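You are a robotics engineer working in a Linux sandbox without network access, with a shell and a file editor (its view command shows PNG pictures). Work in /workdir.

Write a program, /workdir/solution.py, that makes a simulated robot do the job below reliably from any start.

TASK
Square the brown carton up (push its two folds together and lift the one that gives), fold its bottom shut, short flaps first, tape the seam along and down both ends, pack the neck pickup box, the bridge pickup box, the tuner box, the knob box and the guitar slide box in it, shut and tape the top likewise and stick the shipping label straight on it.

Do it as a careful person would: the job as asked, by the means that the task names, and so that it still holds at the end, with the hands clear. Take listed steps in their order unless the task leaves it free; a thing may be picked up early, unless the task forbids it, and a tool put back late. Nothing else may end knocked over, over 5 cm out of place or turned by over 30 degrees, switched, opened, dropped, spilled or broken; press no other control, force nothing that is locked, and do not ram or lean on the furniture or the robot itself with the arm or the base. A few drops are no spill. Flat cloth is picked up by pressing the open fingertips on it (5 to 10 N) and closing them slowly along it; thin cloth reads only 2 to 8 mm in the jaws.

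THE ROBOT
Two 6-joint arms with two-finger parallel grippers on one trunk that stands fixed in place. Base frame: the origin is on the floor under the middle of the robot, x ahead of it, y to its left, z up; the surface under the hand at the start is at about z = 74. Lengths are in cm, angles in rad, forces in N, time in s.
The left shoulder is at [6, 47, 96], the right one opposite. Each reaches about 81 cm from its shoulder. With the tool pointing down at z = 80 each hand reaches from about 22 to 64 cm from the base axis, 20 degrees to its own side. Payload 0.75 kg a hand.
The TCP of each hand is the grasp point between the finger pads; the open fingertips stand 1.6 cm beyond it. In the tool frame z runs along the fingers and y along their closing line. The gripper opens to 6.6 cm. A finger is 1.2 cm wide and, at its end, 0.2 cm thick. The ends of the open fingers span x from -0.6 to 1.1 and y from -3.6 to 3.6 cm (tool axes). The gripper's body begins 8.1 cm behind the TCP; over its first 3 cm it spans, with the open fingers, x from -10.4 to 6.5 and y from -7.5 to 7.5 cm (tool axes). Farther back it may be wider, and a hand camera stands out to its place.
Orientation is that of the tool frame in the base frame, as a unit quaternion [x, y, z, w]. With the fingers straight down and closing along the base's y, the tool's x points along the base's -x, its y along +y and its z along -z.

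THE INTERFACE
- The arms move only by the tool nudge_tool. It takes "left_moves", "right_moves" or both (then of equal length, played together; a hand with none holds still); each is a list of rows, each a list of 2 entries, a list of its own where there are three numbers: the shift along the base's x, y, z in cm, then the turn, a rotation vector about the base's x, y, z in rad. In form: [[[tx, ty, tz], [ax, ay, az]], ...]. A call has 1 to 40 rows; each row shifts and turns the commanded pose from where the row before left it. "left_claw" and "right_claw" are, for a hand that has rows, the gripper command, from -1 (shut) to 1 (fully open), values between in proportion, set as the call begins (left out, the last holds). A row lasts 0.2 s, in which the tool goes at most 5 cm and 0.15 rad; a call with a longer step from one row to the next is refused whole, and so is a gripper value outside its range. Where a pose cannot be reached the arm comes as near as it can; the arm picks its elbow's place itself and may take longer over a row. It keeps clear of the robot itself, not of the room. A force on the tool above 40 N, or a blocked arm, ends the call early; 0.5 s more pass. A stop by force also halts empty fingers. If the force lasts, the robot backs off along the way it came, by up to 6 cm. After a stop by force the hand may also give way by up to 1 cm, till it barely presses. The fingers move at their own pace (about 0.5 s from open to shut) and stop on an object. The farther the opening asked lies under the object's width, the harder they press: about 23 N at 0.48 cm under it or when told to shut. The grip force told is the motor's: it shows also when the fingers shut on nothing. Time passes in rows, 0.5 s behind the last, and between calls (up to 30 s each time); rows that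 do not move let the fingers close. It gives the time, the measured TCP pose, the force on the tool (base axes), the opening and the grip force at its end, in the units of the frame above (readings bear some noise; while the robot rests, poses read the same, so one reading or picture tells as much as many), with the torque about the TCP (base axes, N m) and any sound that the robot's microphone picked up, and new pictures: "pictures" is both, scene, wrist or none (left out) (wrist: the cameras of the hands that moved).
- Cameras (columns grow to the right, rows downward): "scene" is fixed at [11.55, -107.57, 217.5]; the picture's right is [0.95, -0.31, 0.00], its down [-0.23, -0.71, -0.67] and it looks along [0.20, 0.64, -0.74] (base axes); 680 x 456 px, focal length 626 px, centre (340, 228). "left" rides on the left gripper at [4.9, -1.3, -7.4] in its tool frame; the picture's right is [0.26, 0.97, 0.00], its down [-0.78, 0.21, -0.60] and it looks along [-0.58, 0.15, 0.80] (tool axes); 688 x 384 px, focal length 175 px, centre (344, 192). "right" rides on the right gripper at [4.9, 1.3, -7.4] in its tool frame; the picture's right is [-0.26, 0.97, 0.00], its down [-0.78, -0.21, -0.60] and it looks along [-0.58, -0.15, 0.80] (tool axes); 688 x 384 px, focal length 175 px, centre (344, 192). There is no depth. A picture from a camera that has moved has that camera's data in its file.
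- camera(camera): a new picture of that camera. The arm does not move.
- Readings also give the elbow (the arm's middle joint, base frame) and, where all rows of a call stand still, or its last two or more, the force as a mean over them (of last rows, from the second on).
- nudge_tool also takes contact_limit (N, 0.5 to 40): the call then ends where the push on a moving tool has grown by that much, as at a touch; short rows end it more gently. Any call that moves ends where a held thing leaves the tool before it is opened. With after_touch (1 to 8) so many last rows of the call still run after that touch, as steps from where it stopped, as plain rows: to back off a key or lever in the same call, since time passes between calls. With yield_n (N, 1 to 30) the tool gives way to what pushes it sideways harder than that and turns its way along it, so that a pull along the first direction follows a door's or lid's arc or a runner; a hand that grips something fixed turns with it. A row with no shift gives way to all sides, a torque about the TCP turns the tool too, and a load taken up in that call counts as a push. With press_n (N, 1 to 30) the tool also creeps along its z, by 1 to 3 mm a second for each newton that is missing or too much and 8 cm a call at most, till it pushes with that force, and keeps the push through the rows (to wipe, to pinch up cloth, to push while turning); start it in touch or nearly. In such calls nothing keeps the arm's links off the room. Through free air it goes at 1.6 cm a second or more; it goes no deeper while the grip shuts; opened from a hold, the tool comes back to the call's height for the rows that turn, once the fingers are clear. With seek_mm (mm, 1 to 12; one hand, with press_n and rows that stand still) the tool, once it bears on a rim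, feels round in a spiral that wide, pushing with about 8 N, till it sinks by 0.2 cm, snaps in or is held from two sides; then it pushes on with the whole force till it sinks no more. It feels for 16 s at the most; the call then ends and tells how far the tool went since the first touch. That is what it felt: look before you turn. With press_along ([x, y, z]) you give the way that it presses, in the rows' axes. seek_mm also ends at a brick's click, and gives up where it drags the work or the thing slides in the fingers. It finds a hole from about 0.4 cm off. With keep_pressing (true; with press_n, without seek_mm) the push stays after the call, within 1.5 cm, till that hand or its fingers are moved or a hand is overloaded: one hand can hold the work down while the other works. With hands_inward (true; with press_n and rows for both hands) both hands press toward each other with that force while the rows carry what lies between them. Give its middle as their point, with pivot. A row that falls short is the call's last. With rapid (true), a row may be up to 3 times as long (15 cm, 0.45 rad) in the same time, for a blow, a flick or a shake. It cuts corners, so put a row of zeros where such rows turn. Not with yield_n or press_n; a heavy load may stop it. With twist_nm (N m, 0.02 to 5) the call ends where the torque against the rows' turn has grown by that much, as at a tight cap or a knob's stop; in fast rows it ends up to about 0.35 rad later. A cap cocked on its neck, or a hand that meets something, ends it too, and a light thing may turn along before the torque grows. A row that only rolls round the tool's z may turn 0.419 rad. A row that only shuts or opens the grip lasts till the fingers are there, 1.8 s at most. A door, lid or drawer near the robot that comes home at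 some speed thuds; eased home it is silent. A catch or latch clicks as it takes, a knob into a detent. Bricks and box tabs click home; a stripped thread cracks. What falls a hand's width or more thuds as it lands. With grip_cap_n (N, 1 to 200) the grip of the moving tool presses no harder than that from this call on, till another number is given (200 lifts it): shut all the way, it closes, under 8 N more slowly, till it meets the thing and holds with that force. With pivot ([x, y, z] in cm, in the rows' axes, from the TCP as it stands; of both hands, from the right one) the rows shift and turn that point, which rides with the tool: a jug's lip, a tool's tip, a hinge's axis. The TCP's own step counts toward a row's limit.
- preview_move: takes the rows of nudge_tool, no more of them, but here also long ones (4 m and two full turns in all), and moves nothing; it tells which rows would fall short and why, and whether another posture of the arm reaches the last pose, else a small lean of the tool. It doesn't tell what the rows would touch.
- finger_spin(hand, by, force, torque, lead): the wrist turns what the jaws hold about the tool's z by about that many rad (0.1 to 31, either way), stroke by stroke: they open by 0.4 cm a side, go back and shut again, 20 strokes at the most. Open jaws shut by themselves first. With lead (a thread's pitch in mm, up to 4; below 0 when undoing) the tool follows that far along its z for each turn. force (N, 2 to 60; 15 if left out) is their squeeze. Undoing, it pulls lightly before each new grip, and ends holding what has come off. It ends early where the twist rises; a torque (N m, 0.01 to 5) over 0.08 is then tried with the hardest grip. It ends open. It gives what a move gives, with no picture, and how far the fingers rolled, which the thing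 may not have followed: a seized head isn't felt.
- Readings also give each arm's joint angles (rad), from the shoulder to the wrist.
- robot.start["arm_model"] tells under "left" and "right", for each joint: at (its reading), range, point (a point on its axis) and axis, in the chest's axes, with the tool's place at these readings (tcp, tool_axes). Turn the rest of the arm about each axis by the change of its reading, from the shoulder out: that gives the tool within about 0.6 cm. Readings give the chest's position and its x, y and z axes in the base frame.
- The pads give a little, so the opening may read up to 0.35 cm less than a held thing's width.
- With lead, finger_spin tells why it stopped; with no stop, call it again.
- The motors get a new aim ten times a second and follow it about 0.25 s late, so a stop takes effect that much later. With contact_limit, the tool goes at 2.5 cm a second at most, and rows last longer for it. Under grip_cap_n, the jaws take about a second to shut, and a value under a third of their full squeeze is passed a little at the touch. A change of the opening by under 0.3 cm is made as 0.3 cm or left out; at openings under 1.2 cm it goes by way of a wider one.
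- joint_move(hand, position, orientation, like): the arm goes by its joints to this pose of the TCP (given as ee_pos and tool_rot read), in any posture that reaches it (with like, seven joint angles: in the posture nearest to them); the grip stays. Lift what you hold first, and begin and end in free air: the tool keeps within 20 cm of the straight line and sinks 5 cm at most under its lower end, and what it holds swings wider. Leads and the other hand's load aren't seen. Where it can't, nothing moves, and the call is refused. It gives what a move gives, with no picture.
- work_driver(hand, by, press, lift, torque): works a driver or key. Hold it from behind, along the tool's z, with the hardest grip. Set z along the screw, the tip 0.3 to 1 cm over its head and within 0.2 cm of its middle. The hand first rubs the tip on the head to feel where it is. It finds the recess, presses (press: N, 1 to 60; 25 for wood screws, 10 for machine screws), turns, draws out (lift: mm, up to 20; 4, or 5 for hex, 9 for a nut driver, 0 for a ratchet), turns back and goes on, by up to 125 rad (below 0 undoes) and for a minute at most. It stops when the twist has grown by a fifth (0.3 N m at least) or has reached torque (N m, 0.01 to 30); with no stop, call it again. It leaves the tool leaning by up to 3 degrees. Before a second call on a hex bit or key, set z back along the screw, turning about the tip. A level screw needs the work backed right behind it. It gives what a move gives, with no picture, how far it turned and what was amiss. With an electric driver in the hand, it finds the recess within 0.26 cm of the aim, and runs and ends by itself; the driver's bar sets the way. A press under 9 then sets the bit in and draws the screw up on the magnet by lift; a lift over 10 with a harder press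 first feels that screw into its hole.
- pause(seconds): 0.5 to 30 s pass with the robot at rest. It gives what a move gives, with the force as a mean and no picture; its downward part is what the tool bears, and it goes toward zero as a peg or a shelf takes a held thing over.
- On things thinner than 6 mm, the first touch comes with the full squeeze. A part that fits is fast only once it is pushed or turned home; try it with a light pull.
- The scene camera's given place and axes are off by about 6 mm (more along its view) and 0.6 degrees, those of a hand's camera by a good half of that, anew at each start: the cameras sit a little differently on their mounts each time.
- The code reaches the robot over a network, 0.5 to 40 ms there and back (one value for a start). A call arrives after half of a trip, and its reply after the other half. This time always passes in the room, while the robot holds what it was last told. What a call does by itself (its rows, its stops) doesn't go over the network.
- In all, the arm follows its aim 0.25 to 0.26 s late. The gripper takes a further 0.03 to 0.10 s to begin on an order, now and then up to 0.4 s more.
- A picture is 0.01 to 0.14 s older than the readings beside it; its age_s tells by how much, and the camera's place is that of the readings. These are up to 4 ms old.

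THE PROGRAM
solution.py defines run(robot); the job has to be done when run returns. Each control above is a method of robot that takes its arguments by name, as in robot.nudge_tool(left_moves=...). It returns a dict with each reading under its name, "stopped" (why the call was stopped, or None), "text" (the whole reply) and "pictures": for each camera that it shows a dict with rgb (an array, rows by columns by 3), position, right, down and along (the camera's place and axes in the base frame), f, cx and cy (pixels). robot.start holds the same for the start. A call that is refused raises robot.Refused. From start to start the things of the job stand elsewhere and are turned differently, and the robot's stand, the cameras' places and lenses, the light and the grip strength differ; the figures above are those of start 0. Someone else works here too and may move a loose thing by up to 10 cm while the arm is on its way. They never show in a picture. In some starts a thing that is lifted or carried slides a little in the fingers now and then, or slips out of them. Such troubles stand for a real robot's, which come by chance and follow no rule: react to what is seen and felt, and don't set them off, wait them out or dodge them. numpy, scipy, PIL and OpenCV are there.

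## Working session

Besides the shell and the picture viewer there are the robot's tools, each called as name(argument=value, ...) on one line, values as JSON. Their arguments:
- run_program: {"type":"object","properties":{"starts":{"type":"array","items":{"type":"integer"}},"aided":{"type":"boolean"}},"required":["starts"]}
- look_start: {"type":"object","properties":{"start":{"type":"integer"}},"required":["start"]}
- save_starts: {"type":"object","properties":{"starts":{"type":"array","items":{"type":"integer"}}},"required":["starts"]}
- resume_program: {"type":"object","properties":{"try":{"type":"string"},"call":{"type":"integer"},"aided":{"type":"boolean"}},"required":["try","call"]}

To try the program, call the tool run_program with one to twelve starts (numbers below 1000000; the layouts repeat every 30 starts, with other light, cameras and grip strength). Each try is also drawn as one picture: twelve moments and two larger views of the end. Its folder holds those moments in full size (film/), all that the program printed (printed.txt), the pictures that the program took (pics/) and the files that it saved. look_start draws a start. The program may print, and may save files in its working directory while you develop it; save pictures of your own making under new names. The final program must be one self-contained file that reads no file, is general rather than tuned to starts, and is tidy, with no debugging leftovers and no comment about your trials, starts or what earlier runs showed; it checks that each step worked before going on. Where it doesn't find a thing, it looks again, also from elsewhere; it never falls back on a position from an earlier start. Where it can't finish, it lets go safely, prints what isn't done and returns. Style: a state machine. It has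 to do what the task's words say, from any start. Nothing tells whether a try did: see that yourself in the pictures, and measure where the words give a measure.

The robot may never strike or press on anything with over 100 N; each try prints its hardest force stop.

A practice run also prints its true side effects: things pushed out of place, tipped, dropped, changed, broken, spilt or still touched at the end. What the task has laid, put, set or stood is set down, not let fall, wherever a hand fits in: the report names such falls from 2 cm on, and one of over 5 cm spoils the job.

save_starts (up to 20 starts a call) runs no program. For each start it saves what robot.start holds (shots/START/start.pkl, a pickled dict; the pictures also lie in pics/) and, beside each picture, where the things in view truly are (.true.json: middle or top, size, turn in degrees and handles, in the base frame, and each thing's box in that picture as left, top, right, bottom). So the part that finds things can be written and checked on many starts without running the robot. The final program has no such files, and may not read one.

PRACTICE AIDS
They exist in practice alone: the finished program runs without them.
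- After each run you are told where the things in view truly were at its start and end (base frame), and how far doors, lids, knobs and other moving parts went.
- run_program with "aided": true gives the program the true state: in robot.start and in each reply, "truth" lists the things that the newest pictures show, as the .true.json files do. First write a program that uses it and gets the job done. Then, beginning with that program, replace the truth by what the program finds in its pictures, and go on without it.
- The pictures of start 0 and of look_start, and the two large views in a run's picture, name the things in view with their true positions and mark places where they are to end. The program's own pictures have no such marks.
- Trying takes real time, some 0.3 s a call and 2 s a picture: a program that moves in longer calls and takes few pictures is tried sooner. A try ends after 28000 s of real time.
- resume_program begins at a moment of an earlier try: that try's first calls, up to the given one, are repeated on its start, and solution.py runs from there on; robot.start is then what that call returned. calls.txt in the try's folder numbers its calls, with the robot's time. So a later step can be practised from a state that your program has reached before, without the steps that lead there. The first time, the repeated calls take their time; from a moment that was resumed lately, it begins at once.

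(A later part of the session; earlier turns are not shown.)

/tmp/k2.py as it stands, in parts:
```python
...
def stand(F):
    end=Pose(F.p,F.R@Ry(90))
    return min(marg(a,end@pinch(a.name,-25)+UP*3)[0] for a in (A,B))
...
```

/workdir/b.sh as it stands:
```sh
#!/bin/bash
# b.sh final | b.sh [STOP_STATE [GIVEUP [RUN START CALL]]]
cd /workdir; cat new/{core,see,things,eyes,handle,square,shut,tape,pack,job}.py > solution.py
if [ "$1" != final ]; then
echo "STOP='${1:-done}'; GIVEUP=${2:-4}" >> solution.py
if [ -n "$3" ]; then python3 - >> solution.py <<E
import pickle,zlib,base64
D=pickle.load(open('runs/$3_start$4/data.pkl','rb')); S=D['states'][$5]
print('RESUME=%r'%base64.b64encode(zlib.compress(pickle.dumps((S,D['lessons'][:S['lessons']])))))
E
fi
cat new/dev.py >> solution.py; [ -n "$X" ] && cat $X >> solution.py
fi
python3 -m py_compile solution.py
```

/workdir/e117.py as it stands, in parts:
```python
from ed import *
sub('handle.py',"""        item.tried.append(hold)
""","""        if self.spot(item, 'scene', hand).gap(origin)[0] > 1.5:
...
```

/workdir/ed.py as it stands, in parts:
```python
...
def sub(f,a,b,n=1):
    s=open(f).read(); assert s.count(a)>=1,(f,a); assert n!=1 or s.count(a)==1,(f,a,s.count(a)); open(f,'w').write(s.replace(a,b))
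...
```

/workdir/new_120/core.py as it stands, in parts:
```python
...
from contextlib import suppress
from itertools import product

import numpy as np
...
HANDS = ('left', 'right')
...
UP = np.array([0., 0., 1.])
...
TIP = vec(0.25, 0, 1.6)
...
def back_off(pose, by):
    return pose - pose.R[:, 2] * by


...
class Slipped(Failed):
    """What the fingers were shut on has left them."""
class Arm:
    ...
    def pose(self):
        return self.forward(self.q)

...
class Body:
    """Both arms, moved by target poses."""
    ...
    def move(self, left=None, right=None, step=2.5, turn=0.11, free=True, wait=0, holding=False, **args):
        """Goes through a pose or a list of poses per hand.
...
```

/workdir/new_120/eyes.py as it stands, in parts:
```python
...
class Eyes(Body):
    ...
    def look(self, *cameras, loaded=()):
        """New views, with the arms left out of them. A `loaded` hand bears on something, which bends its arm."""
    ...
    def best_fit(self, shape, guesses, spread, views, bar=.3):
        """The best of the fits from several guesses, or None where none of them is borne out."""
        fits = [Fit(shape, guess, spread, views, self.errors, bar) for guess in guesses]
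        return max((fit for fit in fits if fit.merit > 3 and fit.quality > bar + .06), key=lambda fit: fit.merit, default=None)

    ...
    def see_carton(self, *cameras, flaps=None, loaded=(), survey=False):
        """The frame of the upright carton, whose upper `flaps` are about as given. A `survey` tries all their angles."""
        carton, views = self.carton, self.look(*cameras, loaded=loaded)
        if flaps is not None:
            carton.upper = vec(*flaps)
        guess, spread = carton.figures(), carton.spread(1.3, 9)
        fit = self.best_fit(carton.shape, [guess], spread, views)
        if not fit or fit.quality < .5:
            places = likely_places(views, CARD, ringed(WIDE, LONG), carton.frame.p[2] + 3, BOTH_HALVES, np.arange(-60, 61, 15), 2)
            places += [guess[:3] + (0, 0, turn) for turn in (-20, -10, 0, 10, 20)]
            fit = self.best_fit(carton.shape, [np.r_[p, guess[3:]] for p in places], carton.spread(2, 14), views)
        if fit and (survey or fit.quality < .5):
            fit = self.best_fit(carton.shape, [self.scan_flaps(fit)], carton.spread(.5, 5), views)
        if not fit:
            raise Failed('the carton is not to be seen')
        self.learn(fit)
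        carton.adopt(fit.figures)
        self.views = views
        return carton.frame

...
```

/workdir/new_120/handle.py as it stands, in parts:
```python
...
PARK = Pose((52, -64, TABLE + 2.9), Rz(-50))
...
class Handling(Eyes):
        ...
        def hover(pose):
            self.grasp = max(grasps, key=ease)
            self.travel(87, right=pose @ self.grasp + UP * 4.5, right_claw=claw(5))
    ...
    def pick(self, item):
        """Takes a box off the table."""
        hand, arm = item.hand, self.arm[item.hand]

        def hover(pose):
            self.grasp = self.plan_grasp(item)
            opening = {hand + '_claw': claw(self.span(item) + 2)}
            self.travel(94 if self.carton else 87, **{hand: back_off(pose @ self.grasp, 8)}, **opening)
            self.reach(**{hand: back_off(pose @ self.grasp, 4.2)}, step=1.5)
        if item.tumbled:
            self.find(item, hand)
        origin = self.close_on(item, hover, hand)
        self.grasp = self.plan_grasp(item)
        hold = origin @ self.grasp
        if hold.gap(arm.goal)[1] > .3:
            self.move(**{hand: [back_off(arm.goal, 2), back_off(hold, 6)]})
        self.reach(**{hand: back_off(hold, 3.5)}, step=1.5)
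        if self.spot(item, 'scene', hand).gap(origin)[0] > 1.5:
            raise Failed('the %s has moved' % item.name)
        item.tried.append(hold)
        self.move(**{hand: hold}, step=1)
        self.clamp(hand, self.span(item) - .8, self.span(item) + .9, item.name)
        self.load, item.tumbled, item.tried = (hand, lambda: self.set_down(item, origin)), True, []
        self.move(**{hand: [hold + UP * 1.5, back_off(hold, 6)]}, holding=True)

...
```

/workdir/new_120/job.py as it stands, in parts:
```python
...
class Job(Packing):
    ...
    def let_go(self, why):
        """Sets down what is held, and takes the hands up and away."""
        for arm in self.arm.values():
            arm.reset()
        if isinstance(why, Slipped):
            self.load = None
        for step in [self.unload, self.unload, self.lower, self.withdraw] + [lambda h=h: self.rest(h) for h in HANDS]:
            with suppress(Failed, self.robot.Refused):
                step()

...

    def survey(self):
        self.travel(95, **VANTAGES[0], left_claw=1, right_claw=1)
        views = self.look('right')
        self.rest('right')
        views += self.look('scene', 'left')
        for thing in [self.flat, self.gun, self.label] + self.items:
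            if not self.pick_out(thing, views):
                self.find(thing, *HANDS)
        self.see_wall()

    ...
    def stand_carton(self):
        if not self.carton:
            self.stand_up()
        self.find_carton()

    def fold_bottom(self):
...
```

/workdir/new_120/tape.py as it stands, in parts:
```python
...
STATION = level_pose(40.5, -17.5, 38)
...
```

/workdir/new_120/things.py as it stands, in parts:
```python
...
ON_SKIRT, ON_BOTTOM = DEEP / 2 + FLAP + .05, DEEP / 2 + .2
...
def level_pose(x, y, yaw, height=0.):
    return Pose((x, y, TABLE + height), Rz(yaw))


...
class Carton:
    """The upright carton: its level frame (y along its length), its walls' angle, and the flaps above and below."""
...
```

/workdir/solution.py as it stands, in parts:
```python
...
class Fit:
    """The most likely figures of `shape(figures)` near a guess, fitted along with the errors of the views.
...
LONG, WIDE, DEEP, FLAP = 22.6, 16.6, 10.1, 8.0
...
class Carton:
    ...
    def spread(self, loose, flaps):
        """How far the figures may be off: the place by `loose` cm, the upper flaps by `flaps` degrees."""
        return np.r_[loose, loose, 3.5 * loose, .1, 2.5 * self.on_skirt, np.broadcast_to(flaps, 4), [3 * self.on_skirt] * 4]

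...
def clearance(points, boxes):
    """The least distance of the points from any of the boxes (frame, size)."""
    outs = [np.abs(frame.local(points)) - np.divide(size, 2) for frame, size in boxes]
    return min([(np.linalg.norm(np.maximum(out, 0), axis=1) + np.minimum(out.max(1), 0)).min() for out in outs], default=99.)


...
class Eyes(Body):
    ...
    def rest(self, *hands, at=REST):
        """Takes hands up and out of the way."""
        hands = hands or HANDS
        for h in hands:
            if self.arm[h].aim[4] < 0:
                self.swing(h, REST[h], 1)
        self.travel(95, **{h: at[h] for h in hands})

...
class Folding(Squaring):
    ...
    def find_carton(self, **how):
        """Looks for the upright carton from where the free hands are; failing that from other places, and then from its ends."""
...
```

run_program(starts=[110,107,106], aided=true)

```text
start 110: the program ran to its end; ended at 667 s after 414 calls; force stops 0; side effects: none; picture: runs/121_start110/film.png
truly, at the start (base frame, cm): neck pickup box middle [61.3, 25.1, 75.8], turned 71.0 degrees; brown carton inside top [39.3, 19.0, 82.3], turned -90.0 degrees; bridge pickup box middle [41.0, 36.4, 75.8], turned -109.0 degrees; tuner box middle [43.0, 59.7, 75.7], turned 71.0 degrees; knob box middle [35.0, 47.9, 75.3], turned 54.0 degrees; shipping label middle [54.3, 43.0, 81.5], turned -90.0 degrees; brown carton back bottom flap middle [34.7, 3.0, 75.1], turned to 0.0 degrees (shut 90.0, open 0.0); brown carton back wall middle [43.8, 3.0, 75.1], turned to 178.0 degrees (shut 90.0, open 0.0); brown carton front bottom flap middle [34.7, 19.0, 74.2], turned to 0.0 degrees (shut 90.0, open 0.0); brown carton left bottom flap middle [35.1,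 22.0, 74.8], turned to 0.0 degrees (shut 90.0, open 0.0); brown carton back top flap middle [52.9, 3.0, 75.1], turned to 0.0 degrees (shut 90.0, open 0.0); brown carton left wall middle [43.8, 22.0, 74.8], turned to 2.0 degrees (shut 90.0, open 0.0); red tape gun middle [46.2, -19.3, 76.9], turned 5.0 degrees; brown carton front top flap middle [52.9, 19.0, 74.2], turned to 0.0 degrees (shut 90.0, open 0.0); brown carton left top flap middle [52.5, 22.0, 74.8], turned to 0.0 degrees (shut 90.0, open 0.0); label feeder middle [56.9, 43.0, 77.7], turned -90.0 degrees
truly, at the end (base frame, cm): brown carton middle [47.9, 1.4, 79.2], turned -86.0 degrees; neck pickup box middle [41.8, -7.0, 76.5], turned -174.0 degrees; bridge pickup box middle [41.0, -1.2, 76.4], turned -176.0 degrees; tuner box middle [41.7, 5.4, 76.4], turned 5.0 degrees; knob box middle [40.5, 4.7, 79.4], turned 4.0 degrees; guitar slide box middle [40.9, -0.8, 79.7], turned -177.0 degrees; shipping label middle [54.3, 43.0, 81.5], turned -90.0 degrees; brown carton left top flap middle [38.8, 14.4, 87.2], turned to -35.9 degrees (shut 90.0, open 0.0); brown carton left wall middle [39.0, 12.0, 79.2], turned to 89.8 degrees (shut 90.0, open 0.0); red tape gun middle [52.0, -63.6, 76.9], turned -52.0 degrees; label feeder middle [56.9, 43.0, 77.7], turned -90.0 degrees; brown carton back top flap middle [28.6, 0.1, 87.1], turned to -47.1 degrees (shut 90.0, open 0.0); brown carton left bottom flap middle [39.3, 8.0, 74.6], turned to 89.7 degrees (shut 90.0, open 0.0); brown carton front top flap middle [51.0, 1.6, 86.9], turned to -50.4 degrees (shut 90.0, open 0.0); brown carton back wall middle [31.6, 0.3, 79.3], turned to 90.2 degrees (shut 90.0, open 0.0)
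truly, parts that move: brown carton back bottom flap turns from 90 (shut) to 0 (open) degrees: 0 at the start, 0 to 90.3 on the way, 89.9 at the end; brown carton back wall turns from 90 (shut) to 0 (open) degrees: 178 at the start, 45 to 178 on the way, 90.2 at the end; brown carton front bottom flap turns from 90 (shut) to 0 (open) degrees: 0 at the start, -0.1 to 90.3 on the way, 89.9 at the end; brown carton left bottom flap turns from 90 (shut) to 0 (open) degrees: 0 at the start, -22.4 to 105.5 on the way, 89.7 at the end; brown carton back top flap turns from 90 (shut) to 0 (open) degrees: 0 at the start, -94.8 to 3.1 on the way, -47.1 at the end; brown carton left wall turns from 90 (shut) to 0 (open) degrees: 2 at the start, 2 to 91.3 on the way, 89.8 at the end; brown carton front top flap turns from 90 (shut) to 0 (open) degrees: 0 at the start, -100.9 to 2.4 on the way, -50.4 at the end; brown carton left top flap turns from 90 (shut) to 0 (open) degrees: 0 at the start, -74.8 to 0 on the way, -35.9 at the end
pack_boxes: stopped in row 1 (right hand): the held thing left the tool; the commanded pose is now the measured one
END fold_top {'pack_boxes': 0}

start 107: the program ran to its end; ended at 637 s after 393 calls; force stops 0; side effects: none; picture: runs/121_start107/film.png
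truly, at the start (base frame, cm): brown carton middle [48.8, 14.0, 74.2], turned -90.0 degrees; neck pickup box middle [43.6, 42.7, 75.8], turned 17.0 degrees; brown carton inside top [44.3, 14.0, 82.3], turned -90.0 degrees; bridge pickup box middle [49.1, 30.2, 75.8], turned 143.0 degrees; tuner box middle [33.8, 45.6, 75.7], turned -81.0 degrees; knob box middle [57.1, 50.9, 75.3], turned 168.0 degrees; guitar slide box middle [45.1, -36.7, 75.5], turned -4.0 degrees; shipping label middle [59.3, 38.0, 81.5], turned -90.0 degrees; brown carton back bottom flap middle [39.7, -2.0, 75.1], turned to 0.0 degrees (shut 90.0, open 0.0); brown carton back wall middle [48.8, -2.0, 75.1], turned to 178.0 degrees (shut 90.0, open 0.0); brown carton front bottom flap middle [39.7, 14.0, 74.2], turned to 0.0 degrees (shut 90.0, open 0.0); label feeder middle [61.9, 38.0, 77.7], turned -90.0 degrees; brown carton left bottom flap middle [40.0, 17.0, 74.8], turned to 0.0 degrees (shut 90.0, open 0.0); brown carton left wall middle [48.8, 17.0, 74.8], turned to 2.0 degrees (shut 90.0, open 0.0); brown carton back top flap middle [57.9, -2.0, 75.1], turned to 0.0 degrees (shut 90.0, open 0.0); brown carton front top flap middle [57.9, 14.0, 74.2], turned to 0.0 degrees (shut 90.0, open 0.0)
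truly, at the end (base frame, cm): brown carton middle [47.7, 0.0, 79.2], turned -89.0 degrees; neck pickup box middle [41.1, -8.2, 76.5], turned 1.0 degrees; brown carton inside top [39.5, -0.2, 74.8], turned -89.0 degrees; bridge pickup box middle [42.2, -2.4, 76.4], turned -180.0 degrees; tuner box middle [40.7, 4.1, 76.4], turned 1.0 degrees; knob box middle [40.5, 3.6, 79.4], turned -178.0 degrees; guitar slide box middle [40.5, -1.8, 79.7], turned 2.0 degrees; shipping label middle [59.3, 38.0, 81.5], turned -90.0 degrees; brown carton left top flap middle [39.2, 13.4, 87.1], turned to -37.4 degrees (shut 90.0, open 0.0); red tape gun middle [51.0, -65.0, 76.9], turned -52.0 degrees; brown carton left wall middle [39.3, 11.0, 79.2], turned to 89.9 degrees (shut 90.0, open 0.0); label feeder middle [61.9, 38.0, 77.7], turned -90.0 degrees; brown carton back top flap middle [28.5, -0.5, 87.2], turned to -45.4 degrees (shut 90.0, open 0.0); brown carton left bottom flap middle [39.4, 6.9, 74.5], turned to 89.7 degrees (shut 90.0, open 0.0); brown carton front top flap middle [50.6, 0.0, 87.1], turned to -46.1 degrees (shut 90.0, open 0.0); brown carton back wall middle [31.3, -0.4, 79.2], turned to 90.1 degrees (shut 90.0, open 0.0)
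truly, parts that move: brown carton back bottom flap turns from 90 (shut) to 0 (open) degrees: 0 at the start, 0 to 90.3 on the way, 90 at the end; brown carton back wall turns from 90 (shut) to 0 (open) degrees: 178 at the start, 45 to 178 on the way, 90.1 at the end; brown carton front bottom flap turns from 90 (shut) to 0 (open) degrees: 0 at the start, -0.1 to 90.3 on the way, 90 at the end; brown carton left bottom flap turns from 90 (shut) to 0 (open) degrees: 0 at the start, -21.5 to 106.4 on the way, 89.7 at the end; brown carton left wall turns from 90 (shut) to 0 (open) degrees: 2 at the start, 2 to 90.1 on the way, 89.9 at the end; brown carton back top flap turns from 90 (shut) to 0 (open) degrees: 0 at the start, -92.1 to 1 on the way, -45.4 at the end; brown carton front top flap turns from 90 (shut) to 0 (open) degrees: 0 at the start, -93.3 to 7.5 on the way, -46.1 at the end; brown carton left top flap turns from 90 (shut) to 0 (open) degrees: 0 at the start, -78 to 0 on the way, -37.4 at the end
END fold_top {'pack_boxes': 0}

start 106: the program ran to its end; ended at 669 s after 417 calls; force stops 0; side effects: none; picture: runs/121_start106/film.png
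truly, at the start (base frame, cm): brown carton middle [38.3, 13.3, 74.2], turned -68.0 degrees; neck pickup box middle [47.1, 32.4, 75.8], turned -16.0 degrees; brown carton inside top [34.2, 11.6, 82.3], turned -68.0 degrees; bridge pickup box middle [64.8, 9.1, 75.8], turned -76.0 degrees; tuner box middle [36.2, 52.9, 75.7], turned 89.0 degrees; knob box middle [63.1, 32.9, 75.3], turned -141.0 degrees; guitar slide box middle [51.8, -40.8, 75.5], turned 28.0 degrees; shipping label middle [48.8, 47.1, 81.5], turned -105.0 degrees; brown carton back bottom flap middle [35.8, -5.0, 75.1], turned to 0.0 degrees (shut 90.0, open 0.0); brown carton front bottom flap middle [29.9, 9.9, 74.2], turned to 0.0 degrees (shut 90.0, open 0.0); brown carton left bottom flap middle [29.1, 12.8, 74.8], turned to 0.0 degrees (shut 90.0, open 0.0); brown carton back wall middle [44.3, -1.6, 75.1], turned to 178.0 degrees (shut 90.0, open 0.0); brown carton left wall middle [37.2, 16.1, 74.8], turned to 2.0 degrees (shut 90.0, open 0.0); brown carton back top flap middle [52.8, 1.8, 75.1], turned to 0.0 degrees (shut 90.0, open 0.0); brown carton front top flap middle [46.8, 16.7, 74.2], turned to 0.0 degrees (shut 90.0, open 0.0); brown carton left top flap middle [45.3, 19.3, 74.8], turned to 0.0 degrees (shut 90.0, open 0.0)
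truly, at the end (base frame, cm): brown carton middle [47.3, 0.4, 79.2], turned -88.0 degrees; neck pickup box middle [40.8, -7.8, 76.5], turned 4.0 degrees; brown carton inside top [39.1, 0.2, 74.8], turned -88.0 degrees; bridge pickup box middle [40.6, -2.1, 76.4], turned 2.0 degrees; tuner box middle [41.4, 4.2, 76.4], turned 1.0 degrees; knob box middle [40.1, 4.1, 79.4], turned -178.0 degrees; guitar slide box middle [40.1, -1.3, 79.6], turned 2.0 degrees; shipping label middle [48.8, 47.1, 81.5], turned -105.0 degrees; brown carton left top flap middle [38.7, 13.8, 87.2], turned to -36.8 degrees (shut 90.0, open 0.0); label feeder middle [51.3, 46.4, 77.7], turned -105.0 degrees; brown carton left wall middle [38.8, 11.3, 79.2], turned to 89.8 degrees (shut 90.0, open 0.0); red tape gun middle [52.0, -63.7, 76.9], turned -51.0 degrees; brown carton back top flap middle [28.0, -0.2, 87.1], turned to -46.0 degrees (shut 90.0, open 0.0); brown carton left bottom flap middle [38.9, 7.2, 74.5], turned to 89.7 degrees (shut 90.0, open 0.0); brown carton front top flap middle [50.4, 0.5, 87.0], turned to -49.3 degrees (shut 90.0, open 0.0); brown carton back wall middle [30.9, -0.1, 79.2], turned to 90.2 degrees (shut 90.0, open 0.0)
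truly, parts that move: brown carton back bottom flap turns from 90 (shut) to 0 (open) degrees: 0 at the start, 0 to 90.3 on the way, 90 at the end; brown carton front bottom flap turns from 90 (shut) to 0 (open) degrees: 0 at the start, -0.1 to 90.3 on the way, 90 at the end; brown carton left bottom flap turns from 90 (shut) to 0 (open) degrees: 0 at the start, -19.9 to 111.8 on the way, 89.7 at the end; brown carton back wall turns from 90 (shut) to 0 (open) degrees: 178 at the start, 45 to 178 on the way, 90.2 at the end; brown carton left wall turns from 90 (shut) to 0 (open) degrees: 2 at the start, 2 to 91.5 on the way, 89.8 at the end; brown carton back top flap turns from 90 (shut) to 0 (open) degrees: 0 at the start, -92.9 to 2.6 on the way, -46 at the end; brown carton front top flap turns from 90 (shut) to 0 (open) degrees: 0 at the start, -98.8 to 2.8 on the way, -49.3 at the end; brown carton left top flap turns from 90 (shut) to 0 (open) degrees: 0 at the start, -76.9 to 0 on the way, -36.8 at the end
END fold_top {'pack_boxes': 0}
```

```bash
cd /workdir && cat > h_r.py <<'E'
def SETUP(b):
    b.state='tape_bottom'; b.carton=Carton(STATION+UP*ON_SKIRT,(90,90,90,90),(0,0,0,0)); b.gun.pose=PARK; b.gun.tumbled=True; b.left.wall=68
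    b.gun_home=level_pose(46,-19,5,2.9)
    for t,f in zip([b.label]+b.items,[(54.3,43,-90),(61.3,25.1,71),(41,36.4,-109),(43,59.7,71),(35,47.9,54),(44,-37.3,-134)]): t.pose=level_pose(*f,t.height)
    b.look()
    inner=Body.nudge
    def nudge(b,**k):
        hs=[h for h in HANDS if h+'_moves' in k]; n=len(k[hs[0]+'_moves'])
        if b.split and n>4:
            for i in range(0,n,3): inner(b,**{a:(v[i:i+3] if a.endswith('_moves') else v) for a,v in k.items()})
        else: inner(b,**k)
    Body.nudge=nudge; b.split=SPLIT
    b.let_go(Slipped('test')); b.split=False; b.failures['tape_bottom']=1
    b.look()
SPLIT=True
E
X=h_r.py ./b.sh tape_bottom 2
```

```text
(no output)
```

resume_program(try="120_start110", call=193, aided=true)

```text
start 110: the program ran to its end; ended at 316 s after 25 calls; force stops 0; side effects: none; picture: runs/122_start110/film.png
truly, at the start (base frame, cm): neck pickup box middle [61.3, 25.1, 75.8], turned 71.0 degrees; brown carton inside top [39.3, 19.0, 82.3], turned -90.0 degrees; bridge pickup box middle [41.0, 36.4, 75.8], turned -109.0 degrees; tuner box middle [43.0, 59.7, 75.7], turned 71.0 degrees; knob box middle [35.0, 47.9, 75.3], turned 54.0 degrees; shipping label middle [54.3, 43.0, 81.5], turned -90.0 degrees; brown carton back bottom flap middle [34.7, 3.0, 75.1], turned to 0.0 degrees (shut 90.0, open 0.0); brown carton back wall middle [43.8, 3.0, 75.1], turned to 178.0 degrees (shut 90.0, open 0.0); brown carton front bottom flap middle [34.7, 19.0, 74.2], turned to 0.0 degrees (shut 90.0, open 0.0); brown carton left bottom flap middle [35.1, 22.0, 74.8], turned to 0.0 degrees (shut 90.0, open 0.0); brown carton back top flap middle [52.9, 3.0, 75.1], turned to 0.0 degrees (shut 90.0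, open 0.0); brown carton left wall middle [43.8, 22.0, 74.8], turned to 2.0 degrees (shut 90.0, open 0.0); red tape gun middle [46.2, -19.3, 76.9], turned 5.0 degrees; brown carton front top flap middle [52.9, 19.0, 74.2], turned to 0.0 degrees (shut 90.0, open 0.0); brown carton left top flap middle [52.5, 22.0, 74.8], turned to 0.0 degrees (shut 90.0, open 0.0); label feeder middle [56.9, 43.0, 77.7], turned -90.0 degrees
truly, at the end (base frame, cm): brown carton middle [27.7, -4.2, 87.1], turned -118.0 degrees; neck pickup box middle [61.3, 25.1, 75.8], turned 71.0 degrees; bridge pickup box middle [41.0, 36.4, 75.8], turned -108.0 degrees; tuner box middle [43.0, 59.7, 75.7], turned 71.0 degrees; knob box middle [35.0, 47.9, 75.3], turned 54.0 degrees; guitar slide box middle [44.0, -37.3, 75.5], turned -134.0 degrees; shipping label middle [54.3, 43.0, 81.5], turned -90.0 degrees; red tape gun middle [49.5, -63.2, 76.9], turned -49.0 degrees; label feeder middle [56.9, 43.0, 77.7], turned -90.0 degrees; brown carton left wall middle [40.2, 1.9, 87.1], turned to 89.9 degrees (shut 90.0, open 0.0); brown carton left bottom flap middle [38.3, -1.7, 92.0], turned to 87.3 degrees (shut 90.0, open 0.0); brown carton left top flap middle [40.2, 1.9, 78.4], turned to 0.0 degrees (shut 90.0, open 0.0); brown carton front bottom flap middle [30.5, -5.7, 94.7], turned to 51.8 degrees (shut 90.0, open 0.0)
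truly, parts that move: brown carton back bottom flap turns from 90 (shut) to 0 (open) degrees: 0 at the start, 0 to 90.3 on the way, 51.8 at the end; brown carton back wall turns from 90 (shut) to 0 (open) degrees: 178 at the start, 45 to 178 on the way, 90.1 at the end; brown carton front bottom flap turns from 90 (shut) to 0 (open) degrees: 0 at the start, -0.1 to 90.3 on the way, 51.8 at the end; brown carton left bottom flap turns from 90 (shut) to 0 (open) degrees: 0 at the start, -22 to 108.6 on the way, 87.3 at the end; brown carton back top flap turns from 90 (shut) to 0 (open) degrees: 0 at the start, -2 to 12.3 on the way, 1.1 at the end; brown carton left wall turns from 90 (shut) to 0 (open) degrees: 2 at the start, 2 to 135 on the way, 89.9 at the end; brown carton front top flap turns from 90 (shut) to 0 (open) degrees: 0 at the start, -4.4 to 2.6 on the way, 1.6 at the end; brown carton left top flap turns from 90 (shut) to 0 (open) degrees: 0 at the start, 0 to 0 on the way, 0 at the end
END tape_bottom {'tape_bottom': 1}
```

```bash
cd /workdir && cut -c1-220 runs/122_start110/trace.txt | head -40
```

```text
4 295 let_go:1932>withdraw:1946  l[0.8 4.3 5.7]>[0. 0. 0.] F[-1  1 14] w6.5 r[-19.8 -39.7  -4.2]>[-0.   0.1 -0. ] F[-2 -1  0] w1.5 [ 40.8 -17.6  87.1] y36.1 t0 w90 [90 ? 90 90]
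5 296 let_go:1932>withdraw:1947  l[1.  4.6 7.1]>[ 0.1 -0.3  3.9] F[-1  0 -1] w6.6 r[-19.6 -39.8  -1.6]>[-0.2  0.   2.5] F[ 0 -1 -5] w1.5 [ 40.8 -17.6  87.2] y36.1 t0 w90 [89 ? 75 74]
6 298 let_go:1932>withdraw:1947  l[0.8 4.7 9. ]>[ 0.2 -0.2  2.1] F[-7 15 -1] w6.6 r[-19.5 -39.7   0.7]>[-0.2 -0.   0.1] F[ 2 -1 -6] w1.5 [ 40.9 -17.6  87.1] y36.0 t0 w90 [88 ? 57 56]
7 299 let_go:1932>rest:1061  l[ 6.9  7.1 10.3]>[-5.5 43.7  4.6] F[  6 -10   0] w6.6 [ 42.5 -14.6  88.1] y24.7 t7 w90 [88 ? 59 53]
8 300 let_go:1932>rest:1061  l[14.9 11.8 12.3]>[-9.  35.   2.6] F[ 10 -12   1] w6.6 [35.  -8.  87.1] y-27.9 t0 w90 [87 ? 52 52]
9 301 let_go:1932>rest:1061  l[21.5 18.4 14. ]>[-10.2  25.7   0.9] F[ 9 -8  1] w6.6 [35.  -8.  87.1] y-27.9 t0 w90 [87 ? 52 52]
10 302 let_go:1932>rest:1061  l[26.1 26.  15. ]>[-9.1 16.9 -0.1] F[ 9 -6  1] w6.6 [35.  -8.  87.1] y-27.9 t0 w90 [87 ? 52 52]
11 304 let_go:1932>rest:1061  l[28.9 34.1 15.4]>[-6.3  8.9 -0.5] F[ 8 -5  2] w6.6 [35.  -8.  87.1] y-27.9 t0 w90 [87 ? 52 52]
12 305 let_go:1932>rest:1061  l[29.7 44.9 14.7]>[-0.3 -0.1  0.2] F[ 6 -2  1] w6.6 [35.  -8.  87.1] y-27.9 t0 w90 [87 ? 52 ?]
13 306 let_go:1932>rest:1061  l[29.7 45.  14.7]>[-0.2 -0.2  0.2] F[ 7 -2  1] w6.6 [35.  -8.  87.1] y-27.9 t0 w90 [87 ? 52 ?]
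14 307 let_go:1932>rest:1061  r[-20.8 -39.5   7.9]>[-22.4  -2.5  -0. ] F[ 8 -2 -3] w1.5 [35.  -8.  87.1] y-27.9 t0 w90 [87 ? 52 ?]
15 308 let_go:1932>rest:1061  r[-24.7 -39.    8.2]>[-19.   -0.5  -0.3] F[ 8 -2 -3] w1.5 [35.  -8.  87.1] y-27.9 t0 w90 [87 ? 52 ?]
16 309 let_go:1932>rest:1061  r[-28.3 -37.9   8.4]>[-15.6   0.8  -0.5] F[ 9 -2 -2] w1.5 [35.  -8.  87.1] y-27.9 t0 w90 [87 ? 52 ?]
17 310 let_go:1932>rest:1061  r[-31.4 -36.5   8.6]>[-12.2   1.6  -0.7] F[ 8 -2 -2] w1.5 [35.  -8.  87.1] y-27.9 t0 w90 [87 ? 52 ?]
18 311 let_go:1932>rest:1061  r[-34.1 -34.9   8.5]>[-9.1  2.  -0.6] F[ 7 -4 -1] w1.5 [35.  -8.  87.1] y-27.9 t0 w90 [87 ? 52 ?]
19 312 let_go:1932>rest:1061  r[-36.4 -33.1   8.4]>[-6.2  2.  -0.5] F[ 7 -4  0] w1.5 [35.  -8.  87.1] y-27.9 t0 w90 [87 ? 52 ?]
20 314 let_go:1932>rest:1061  r[-38.1 -31.1   8.3]>[-3.6  1.5 -0.4] F[ 7 -4 -1] w1.5 [35.  -8.  87.1] y-27.9 t0 w90 [87 ? 52 ?]
21 315 let_go:1932>rest:1061  r[-39.3 -29.1   8.2]>[-1.4  0.6 -0.3] F[ 6 -5 -1] w1.5 [35.  -8.  87.1] y-27.9 t0 w90 [87 ? 52 ?]
22 316 let_go:1932>rest:1061  r[-40.  -27.6   8. ]>[ 0.  -0.1 -0.1] F[ 6 -5  0] w1.5 [35.  -8.  87.1] y-27.9 t0 w90 [87 ? 52 ?]
===== tape_bottom call 25 t 315.9 cpu 1
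END tape_bottom 315.9 cpu 1 {'tape_bottom': 1}
```

```bash
cd /workdir && python3 - <<'E'
from ed import *
sub('job.py','''        for step in [self.unload, self.unload, self.lower, self.withdraw] + [lambda h=h: self.rest(h) for h in HANDS]:
''','''        by_hand = [partial(step, h) for step in (self.leave_carton, self.rest) for h in HANDS]
        for step in [self.unload, self.unload, self.lower, self.withdraw] + by_hand:
''')
sub('job.py','''    def survey(self):''','''    def leave_carton(self, hand):
        """Backs a hand off along its fingers until they are clear of the flaps, however these stand."""
        if self.carton:
            ways = [back_off(self.arm[hand].goal, by) for by in range(16)]
            flaps = [(self.carton.frame, np.add((WIDE, LONG, DEEP), 2 * FLAP))]
            self.move(**{hand: next((pose for pose in ways if clearance([pose(TIP)], flaps) > 2), ways[-1])}, step=1.5)

    def survey(self):''')
sub('core.py','''from itertools import product
''','''from functools import partial
from itertools import product
''')
sub('handle.py','''            self.move(**{hand: [back_off(arm.goal, 2), back_off(hold, 6)]})
''','''            hover(origin)
''')
E
cd /workdir; X=h_r.py ./b.sh turn_over 2; sed -i 's/^SPLIT=True/SPLIT=False/' solution.py; sed -n '50,110p' runs/120_start107/calls.txt | awk '{printf "%s:%s%s ",$1,$2,substr($4,1,1)}'; echo; sed -n '50,100p' runs/121_start107/trace.txt | cut -c1-180 | grep -v "^see" | head -30
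```

```text
50:59.2c 51:59.3c 52:59.3c 53:59.6c 54:59.7c 55:59.7c 56:62.1n 57:64.2n 58:65.4n 59:65.4c 60:65.4c 61:66.4n 62:67.1n 63:67.1c 64:67.1c 65:68.7n 66:70.6n 67:71.7n 68:71.7c 69:74.9n 70:75.8n 71:77.5n 72:79.7n 73:81.2n 74:81.2c 75:81.3c 76:84.3n 77:84.5c 78:84.5c 79:84.5c 80:90.6n 81:90.6c 82:90.6c 83:90.6c 84:92.0n 85:94.9n 86:97.8n 87:99.0n 88:99.7n 89:101.8n 90:102.9n 91:107.9n 92:109.0n 93:110.9n 94:110.9c 95:111.0c 96:111.0c 97:117.7n 98:117.7c 99:117.7c 100:117.7c 101:121.3n 102:122.2n 103:125.2n 104:125.9n 105:126.6n 106:127.3n 107:128.1n 108:130.4n 109:133.3n 110:135.4n 
52 78 square_up:1990>pin_flat:1372  l[37.4 -0.  74.2]>[ 0.  -0.   0.5] F[ 0  0 -7] w0.0 [51.2 -7.  74.7] y-4.1 t0 w2 [-0 ? 0 0]
53 79 square_up:1990>pin_flat:1372  l[37.6 -0.  74.7]>[-0.1 -0.   0. ] F[ 0  1 -7] w0.0 [51.2 -7.  74.7] y-4.0 t0 w2 [0 ? -0 0]
54 79 square_up:1990>pin_flat:1372  l[37.5 -0.2 74.9]>[-0.1  0.1 -0.2] F[ 3 -5 -7] w0.0 [51.2 -7.  74.7] y-4.0 t0 w2 [0 ? -0 0]
55 80 square_up:1990>pin_flat:1372  l[37.4 -0.3 75. ]>[ 0.   0.3 -0.3] F[  2 -12  -8] w0.0 [51.2 -7.  74.7] y-4.1 t0 w2 [0 ? -0 0]
56 82 square_up:1990>pin_flat:1373  l[38.9 -0.4 74.6]>[1.1 0.2 0.1] F[-7 14  5] w0.0 [51.2 -7.  74.7] y-4.1 t0 w2 [-0 ? 0 0]
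57 85 square_up:1990>pin_flat:1374 P6 l[39.2 -0.7 74.5]>[0.9 0.5 0.3] F[-11  14   8] w0.0 [51.5 -7.  74.7] y-3.5 t0 w2 [0 ? -0 0]
58 87 square_up:1990>pin_flat:1375 P12 l[39.2 -0.8 74.4]>[-0.1  0.1  0. ] F[-13  15  16] w0.0 [51.6 -7.  74.7] y-3.3 t0 w2 [0 ? -0 0]
59 88 square_up:1990>pin_flat:1376  r[54.3 -4.6 78. ]>[-0.1  0.1  1.3] F[10  9 -5] w0.0 [51.7 -7.2 74.7] y-3.4 t0 w2 [-0 ? 0 0]
60 93 square_up:1991>lift_fold:1385  r[ 48.5 -24.7  77. ]>[ 0.   0.1 -0.4] F[0 1 3] w6.6 [51.9 -7.3 74.7] y-3.3 t0 w2 [-0 ? 0 0]
61 96 square_up:1991>lift_fold:1386 P5 r[ 48.6 -24.8  74.8]>[-0.1  0.1  2.2] F[-1  1  7] w6.5 [51.9 -7.3 74.7] y-3.4 t0 w2 [0 ? -0 0]
62 96 square_up:1991>lift_fold:1392  r[ 48.6 -24.6  75.2]>[-0.1 -0.  -0. ] F[ 9  5 -5] w6.6 [51.9 -7.3 74.7] y-3.4 t0 w2 [0 ? -0 0]
63 98 square_up:1991>lift_fold:1393  r[ 49.4 -23.8  74.9]>[-0.6  1.7  0.1] F[ -9 -10   5] w6.6 [52.2 -7.2 74.7] y-2.8 t0 w2 [0 ? -0 0]
64 101 square_up:1991>lift_fold:1394  r[ 49.5 -21.5  83.1]>[-0.9  1.4  0.1] F[ 7 -3 -5] w6.6 [52.4 -6.  78.3] y-1.9 t0 w29 [0 ? 0 0]
68 110 square_up:1991>lift_fold:1403  r[50.9  1.5 85.3]>[-0.6  0.7 -0. ] F[-13 -15   6] w6.6 [52.9  7.1 80. ] y-0.6 t0 w135 [? 0 -0 0]
69 115 square_up:1991>lift_fold:1404  r[ 49.3 -13.   88.4]>[-0.3  0.1  0.3] F[ 9  7 -4] w6.6 [52.9  0.8 82.3] y-0.6 t0 w86 [0 0 -0 0]
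73 123 square_up:1991>lift_fold:1403  r[50.6  1.6 85.5]>[-0.3  0.5 -0.1] F[-14 -16   7] w6.6 [53.   7.2 80. ] y-0.5 t0 w135 [? 0 0 0]
74 128 square_up:1991>lift_fold:1404  r[ 49.2 -13.   88.4]>[-0.1  0.1  0.3] F[10  6 -5] w6.6 [53.   1.6 82.4] y-0.2 t0 w91 [? 0 0 ?]
78 132 square_up:1991>lift_fold:1408  l[34.7 -0.  74.6]>[-1.3 -0.4  1.2] F[  4 -11  -7] w0.0 [52.9  1.6 82.4] y-0.5 t0 w90 [0 0 -0 0]
79 133 square_up:1991>lift_fold:1409  l[34.7 -0.2 79.7]>[-0.1  0.2 -0.1] F[ 2 -9 -7] w0.0 r[ 49.  -17.1  88.5]>[-0.3  0.2  0.1] F[ 9  4 -6] w6.6 [52.9  1.6 82.4] y-0.5 t0 w90 [0 0 
===== stand_carton call 79 t 132.6 cpu 9
83 139 stand_carton:1996>stand_up:1418  l[38.1 13.2 84.2]>[-0.2 -0.1 -0.1] F[-3  5  4] w5.0 r[37.6 -9.  84.5]>[ 0.2 -0.2 -0.4] F[-2 -6  3] w5.0 [52.9  1.6 82.4] y-0.5 t0 w90 [-0 ? 
87 140 stand_carton:1996>stand_up:1420  l[39.1 12.8 84.1]>[-0.1  0.2  0.1] F[-3  6  4] w5.0 r[39.  -9.3 84.1]>[-0.2  0.1  0.1] F[-3 -6  4] w5.0 [52.9  1.6 82.4] y-0.5 t0 w90 [-0 ? 
88 141 stand_carton:1996>stand_up:1420  l[39.1 12.8 84.2]>[-0.   0.2 -0. ] F[ 2 -8 -8] w5.0 [52.9  1.6 82.4] y-0.5 t0 w90 [-0 ? ? ?]
89 142 stand_carton:1996>stand_up:1421  l[43.9 13.3 84.1]>[ 0.1 -0.3  0.1] F[-4  6  4] w5.0 r[43.8 -9.3 84. ]>[0.1 0.  0.2] F[-3 -6  5] w5.0 [52.9  1.6 82.4] y-0.5 t0 w90 [-0 ? ? ?
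90 143 stand_carton:1996>stand_up:1421  l[44.  13.  84.2]>[-0.   0.1  0. ] F[-3  5  4] w5.0 [52.9  1.6 82.4] y-0.5 t0 w90 [-0 ? ? ?]
91 145 stand_carton:1996>stand_up:1422  l[44.2 13.2 84.1]>[-0.2 -0.3  0. ] F[-3  7  5] w0.2 r[44.  -9.4 84. ]>[-0.2  0.1 -0. ] F[-4 -6  5] w0.2 [53.   1.5 82.4] y-0.5 t0 w90 [-0 ? 
92 147 stand_carton:1996>stand_up:1424  l[44.1 13.2 92.5]>[-0.1 -0.2  0.4] F[ 4 -6 -6] w0.2 r[43.9 -9.6 92.4]>[0.  0.3 0.5] F[ 2  4 -7] w0.2 [52.9  1.4 90.6] y-0.2 t0 w90 [0 0 0 0]
93 153 stand_carton:1996>stand_up:1426  l[44.  12.7 97.6]>[-0.1  0.2 -0.1] F[-8  5 -2] w0.3 r[ 44.1 -12.7  97.5]>[-0.2 -0.2 -0.1] F[-12  -7  -4] w0.3 [42.2 -0.3 89.3] y0.4 t1 w89 [
94 155 stand_carton:1996>stand_up:1427  l[43.7 12.8 95.5]>[0.1 0.1 0.1] F[ 2 -1  4] w0.3 r[ 43.8 -12.8  95.5]>[ 0.1 -0.1 -0. ] F[2 1 3] w0.3 [41.8 -0.3 87.2] y-0.0 t0 w90 [-22 -22 
95 156 stand_carton:1996>stand_up:1430  l[ 1.9 10.7  9. ]>[-0.   0.1 -0. ] F[-11   8  -2] w6.5 r[  1.7 -10.7   9.2]>[ 0.2 -0.1 -0.3] F[-11  -7  -3] w6.6 [41.9 -0.5 87.1] y-0.0 t0 w
```

resume_program(try="120_start110", call=193, aided=true)

```text
start 110: the program ran to its end; ended at 333 s after 38 calls; force stops 0; side effects: none; picture: runs/123_start110/film.png
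truly, at the start (base frame, cm): neck pickup box middle [61.3, 25.1, 75.8], turned 71.0 degrees; brown carton inside top [39.3, 19.0, 82.3], turned -90.0 degrees; bridge pickup box middle [41.0, 36.4, 75.8], turned -109.0 degrees; tuner box middle [43.0, 59.7, 75.7], turned 71.0 degrees; knob box middle [35.0, 47.9, 75.3], turned 54.0 degrees; shipping label middle [54.3, 43.0, 81.5], turned -90.0 degrees; brown carton back bottom flap middle [34.7, 3.0, 75.1], turned to 0.0 degrees (shut 90.0, open 0.0); brown carton back wall middle [43.8, 3.0, 75.1], turned to 178.0 degrees (shut 90.0, open 0.0); brown carton front bottom flap middle [34.7, 19.0, 74.2], turned to 0.0 degrees (shut 90.0, open 0.0); brown carton left bottom flap middle [35.1, 22.0, 74.8], turned to 0.0 degrees (shut 90.0, open 0.0); brown carton back top flap middle [52.9, 3.0, 75.1], turned to 0.0 degrees (shut 90.0, open 0.0); brown carton left wall middle [43.8, 22.0, 74.8], turned to 2.0 degrees (shut 90.0, open 0.0); red tape gun middle [46.2, -19.3, 76.9], turned 5.0 degrees; brown carton front top flap middle [52.9, 19.0, 74.2], turned to 0.0 degrees (shut 90.0, open 0.0); brown carton left top flap middle [52.5, 22.0, 74.8], turned to 0.0 degrees (shut 90.0, open 0.0); label feeder middle [56.9, 43.0, 77.7], turned -90.0 degrees
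truly, at the end (base frame, cm): brown carton middle [34.1, -22.3, 87.1], turned -54.0 degrees; neck pickup box middle [61.3, 25.1, 75.8], turned 71.0 degrees; brown carton inside top [40.7, -17.6, 91.6], turned -54.0 degrees; bridge pickup box middle [41.0, 36.4, 75.8], turned -108.0 degrees; tuner box middle [43.0, 59.7, 75.7], turned 71.0 degrees; knob box middle [35.0, 47.9, 75.3], turned 54.0 degrees; shipping label middle [54.3, 43.0, 81.5], turned -90.0 degrees; brown carton left bottom flap middle [36.6, -11.8, 92.0], turned to 87.4 degrees (shut 90.0, open 0.0); brown carton back bottom flap middle [44.8, -14.7, 94.7], turned to 52.3 degrees (shut 90.0, open 0.0); brown carton front bottom flap middle [36.7, -20.5, 94.7], turned to 52.3 degrees (shut 90.0, open 0.0); brown carton left wall middle [34.2, -8.5, 87.1], turned to 89.8 degrees (shut 90.0, open 0.0); brown carton right bottom flap middle [44.9, -23.4, 92.0], turned to 87.4 degrees (shut 90.0, open 0.0); brown carton back wall middle [47.4, -12.8, 87.1], turned to 90.2 degrees (shut 90.0, open 0.0); brown carton right wall middle [47.3, -26.7, 87.1], turned to 89.8 degrees (shut 90.0, open 0.0); brown carton left top flap middle [34.2, -8.5, 78.4], turned to 0.0 degrees (shut 90.0, open 0.0); brown carton back top flap middle [47.4, -12.8, 78.0], turned to 0.4 degrees (shut 90.0, open 0.0)
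truly, parts that move: brown carton back bottom flap turns from 90 (shut) to 0 (open) degrees: 0 at the start, 0 to 90.3 on the way, 52.3 at the end; brown carton back wall turns from 90 (shut) to 0 (open) degrees: 178 at the start, 90 to 178 on the way, 90.2 at the end; brown carton front bottom flap turns from 90 (shut) to 0 (open) degrees: 0 at the start, 0 to 90.3 on the way, 52.3 at the end; brown carton left bottom flap turns from 90 (shut) to 0 (open) degrees: 0 at the start, 0 to 90 on the way, 87.4 at the end; brown carton back top flap turns from 90 (shut) to 0 (open) degrees: 0 at the start, 0 to 0.4 on the way, 0.4 at the end; brown carton left wall turns from 90 (shut) to 0 (open) degrees: 2 at the start, 2 to 90 on the way, 89.8 at the end; brown carton front top flap turns from 90 (shut) to 0 (open) degrees: 0 at the start, 0 to 0.2 on the way, 0.2 at the end; brown carton left top flap turns from 90 (shut) to 0 (open) degrees: 0 at the start, 0 to 0 on the way, 0 at the end
tape_bottom: the carton is not to be seen
END tape_bottom {'tape_bottom': 2}
```

```bash
cd /workdir && cut -c1-200 runs/123_start110/trace.txt | head -14; grep "tape cover\|!!!" runs/123_start110/log.txt
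```

```text
4 295 let_go:1934>withdraw:1948  l[0.8 4.3 5.7]>[0. 0. 0.] F[-2  1 16] w6.5 r[-19.8 -39.7  -4.2]>[-0.   0.1 -0. ] F[-2  0  0] w1.5 [ 40.8 -17.6  87.1] y36.1 t0 w90 [90 ? 90 90]
5 297 let_go:1934>withdraw:1949  l[1.  4.7 9. ]>[ 0.1 -0.3  2.1] F[-6 13  0] w6.6 r[-19.5 -39.8   0.8]>[-0.3  0.   0. ] F[ 2  0 -6] w1.5 [ 40.8 -17.6  87.1] y36.1 t0 w90 [88 ? 58 55]
6 299 let_go:1934>leave_carton:1957  l[ 1.2  9.4 14.7]>[-0.1  0.   0.6] F[  7 -15   2] w6.6 [ 40.7 -17.5  87.1] y35.8 t0 w90 [87 ? 52 52]
7 300 let_go:1934>leave_carton:1957  r[-19.5 -39.8   0.9]>[-0.   0.  -0.1] F[ 2 -1 -6] w1.5 [ 40.7 -17.5  87.1] y35.8 t0 w90 [87 ? 52 52]
8 304 let_go:1934>rest:1062  l[29.6 45.  15.3]>[-0.1 -0.2 -0.4] F[ 7 -1  2] w6.6 
9 310 let_go:1934>rest:1062  r[-40.  -27.6   8.1]>[ 0.  -0.1 -0.2] F[ 6 -3  0] w1.5 
===== tape_bottom call 12 t 309.5 cpu 0
see find_carton:1475 #15 p11 lrs q0.57/185 m21 z2 box [ 40.6 -17.   35.3] w91 [90 90 93 92] d[-0.2  0.6] -0.3 | true t0 w90 [? 87 52 ?] z0.0
16 313 tape_seam:1766>hold_shut:1681  l[-0.6 15.1 13.7]>[0.6 0.3 0.3] F[-3  9 -2] w6.6 [ 40.7 -17.6  87.1] y35.7 t0 w90 [87 87 52 52]
17 315 tape_seam:1766>hold_shut:1682  l[ 0.4  5.  12. ]>[-0.4 -0.2 -0. ] F[-7 14 -3] w6.6 [ 40.7 -17.6  87.1] y35.8 t0 w90 [87 87 52 52]
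see hold_shut:1683 #19 p13 sl REJECT q0.23/209 m-5 z0 box [ 40.6 -17.   35.1] w90 [90 90 91 89] d[-0.2  0.6] -0.6 | true t0 w90 [87 87 52 52] z0.0
see hold_shut:1683 #19 p13 sl REJECT q0.22/208 m-6 z0 box [ 40.6 -17.1  35.1] w91 [90 90 91 89] d[-0.2  0.5] -0.6 | true t0 w90 [87 87 52 52] z0.0
   at failure p16 [ 40.7 -17.6  87.1] y35.7 t0 w90 [87 87 52 52] ['tape_bottom:2042', 'tape_seam:1766', 'hold_shut:1683', 'see_carton:1118']
!!! tape_bottom: the carton is not to be seen
!!! tape_bottom: the carton is not to be seen
!!! giving up: the carton is not to be seen
```

```bash
cd /workdir && python3 - <<'E'
from ed import *
sub('eyes.py','''            fit = self.best_fit(carton.shape, [np.r_[p, guess[3:]] for p in places], carton.spread(2, 14), views)
        if fit and (survey or fit.quality < .5):
''','''            fit = self.best_fit(carton.shape, [np.r_[p, guess[3:]] for p in places], carton.spread(2, 14), views)
            fit = fit or Fit(carton.shape, guess, carton.spread(.5, 5), views, self.errors, .3)
        if survey or fit.quality < .5:
''')
sub('job.py','''        self.find_carton()
        if not self.taped:''','''        self.find_carton(survey=self.failures[self.state] > 0)
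        if not self.taped:''')
E
cd /workdir; X=h_r.py ./b.sh turn_over 2; sed -i 's/^SPLIT=True/SPLIT=False/' solution.py; sed -n '20,56p' runs/120_start107/calls.txt | awk '{printf "%s:%s%s ",$1,$2,substr($4,1,1)}'; echo; ls runs/120_start107/pics | grep png | head -40 | tr '\n' ' '; echo; grep -v "^see" runs/121_start107/trace.txt | sed -n '18,34p' | cut -c1-180
```

```text
20:30.9n 21:32.4n 22:33.5n 23:33.5c 24:33.6c 25:37.2n 26:37.4c 27:37.5c 28:37.5c 29:43.8n 30:43.8c 31:43.9c 32:43.9c 33:45.6n 34:46.9n 35:48.6n 36:52.5n 37:57.8n 38:57.8c 39:57.8c 40:57.9c 41:58.3c 42:58.4c 43:58.4c 44:58.6c 45:58.6c 46:58.7c 47:58.9c 48:58.9c 49:59.0c 50:59.2c 51:59.3c 52:59.3c 53:59.6c 54:59.7c 55:59.7c 56:62.1n 
000_left.png 000_right.png 000_scene.png 002_right.png 005_scene.png 006_left.png 007_scene.png 008_left.png 009_scene.png 010_right.png 012_scene.png 013_right.png 027_scene.png 028_right.png 030_scene.png 031_left.png 032_right.png 035_scene.png 036_left.png 037_right.png 045_scene.png 046_left.png 047_right.png 048_scene.png 049_left.png 050_right.png 051_scene.png 052_left.png 053_right.png 054_scene.png 055_left.png 056_right.png 057_scene.png 058_left.png 059_right.png 060_scene.png 061_left.png 062_right.png 067_scene.png 068_left.png 
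===== bring_to_bench call 24 t 36.2 cpu 5
28 43 close_on:1076>hover:1343  l[43.5 25.1 77.6]>[ 0.4 -0.1 -0.3] F[2 0 3] w6.6 r[ 43.9 -11.7  77. ]>[0.2 0.  0.1] F[-1  0  4] w6.6 [48.8  6.  74.7] y0.0 t0 w2 [0 ? 0 0]
32 44 bring_to_bench:1979>carry_flat:1346  l[44.3 24.8 76.4]>[-0.  -0.1  0.2] F[-7  2  3] w6.6 r[ 44.2 -11.6  76.2]>[0.1 0.4 0.2] F[-7 -5  2] w6.6 [48.8  6.  74.7] y0.0 t0 w2 [0 ? 
33 47 bring_to_bench:1979>carry_flat:1347 P5 l[44.4 24.7 75.6]>[-0.1  0.1  0.8] F[-7  4 10] w6.6 [48.8  6.  74.7] y0.0 t0 w2 [0 ? 0 0]
34 50 bring_to_bench:1979>carry_flat:1347 P5 r[ 44.2 -11.7  74.9]>[-0.   0.   1.4] F[-8 -6  6] w6.6 [48.8  6.  74.7] y0.0 t0 w2 [0 ? 0 0]
35 51 bring_to_bench:1979>carry_flat:1351 P5 l[44.4 24.7 75.6]>[-0. -0.  0.] F[-7  2  6] w6.6 [48.8  6.  74.7] y0.0 t0 w2 [0 ? 0 0]
36 52 bring_to_bench:1979>carry_flat:1352  r[ 44.9 -11.   75.6]>[-0.5 -0.3 -0.4] F[ 1  1 -5] w6.6 [48.8  6.  74.7] y0.0 t0 w2 [0 ? 0 0]
37 54 bring_to_bench:1979>carry_flat:1354  r[45.1 -9.1 74.9]>[-0.8  1.6  0.4] F[ -8 -14   3] w6.6 [49.2  7.1 74.8] y-2.3 t1 w2 [0 ? -0 0]
38 55 bring_to_bench:1979>carry_flat:1355  l[44.9 24.9 75.7]>[-0.6 -0.8  0.1] F[ 6  4 -7] w6.6 [49.5  7.2 74.8] y-3.5 t1 w2 [0 ? 0 0]
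39 60 bring_to_bench:1979>carry_flat:1357  l[47.5 11.  77.1]>[-1.2 -1.1  0.3] F[-8 11  3] w6.6 r[ 46.5 -22.6  76.5]>[-0.2  0.9  0.2] F[ 9  1 -7] w6.6 [51.4 -7.  75.7] y-4.8 t5 w2 [
40 61 bring_to_bench:1979>carry_flat:1358  l[47.2 10.9 76.2]>[-0.9 -0.6  0.1] F[2 1 3] w6.6 r[ 46.5 -22.8  75.6]>[-0.2  0.6 -0. ] F[ 1 -2  3] w6.6 [51.2 -7.1 75.1] y-4.5 t2 w2 [0 ?
41 63 bring_to_bench:1979>carry_flat:1360  l[46.9 12.6 79.1]>[-0.6 -0.1  0.2] F[ 1 -1 -6] w6.6 r[ 46.4 -24.5  79.2]>[-0.   0.  -0.1] F[ 1  0 -7] w6.6 [51.1 -7.1 74.7] y-4.1 t0 w2 [
===== square_up call 44 t 63.0 cpu 7
45 70 pin_flat:1368>close_on:1076  l[37.  -0.3 76.6]>[-0.3  0.3 -0.6] F[-2  5  4] w0.0 r[53.9 -4.5 76.6]>[ 0.1 -0.1  0.2] F[1 1 4] w0.0 [51.1 -7.1 74.7] y-4.1 t0 w2 [0 ? -0 0]
49 74 square_up:1990>pin_flat:1369 P10 r[54.2 -4.5 75.3]>[-0.1 -0.1  1.4] F[-9 -8 11] w0.0 [51.1 -7.  74.7] y-4.1 t0 w2 [-0 ? 0 0]
50 74 square_up:1990>pin_flat:1370  l[37.1  0.  75.1]>[-0.1  0.   0.1] F[-2  6  4] w0.0 [51.1 -7.  74.7] y-4.1 t0 w2 [-0 ? 0 0]
51 77 square_up:1990>pin_flat:1371 P5 l[37.1  0.  74.2]>[-0.  -0.   0.9] F[-5 12 10] w0.0 [51.2 -7.  74.7] y-4.1 t0 w2 [-0 ? 0 0]
```

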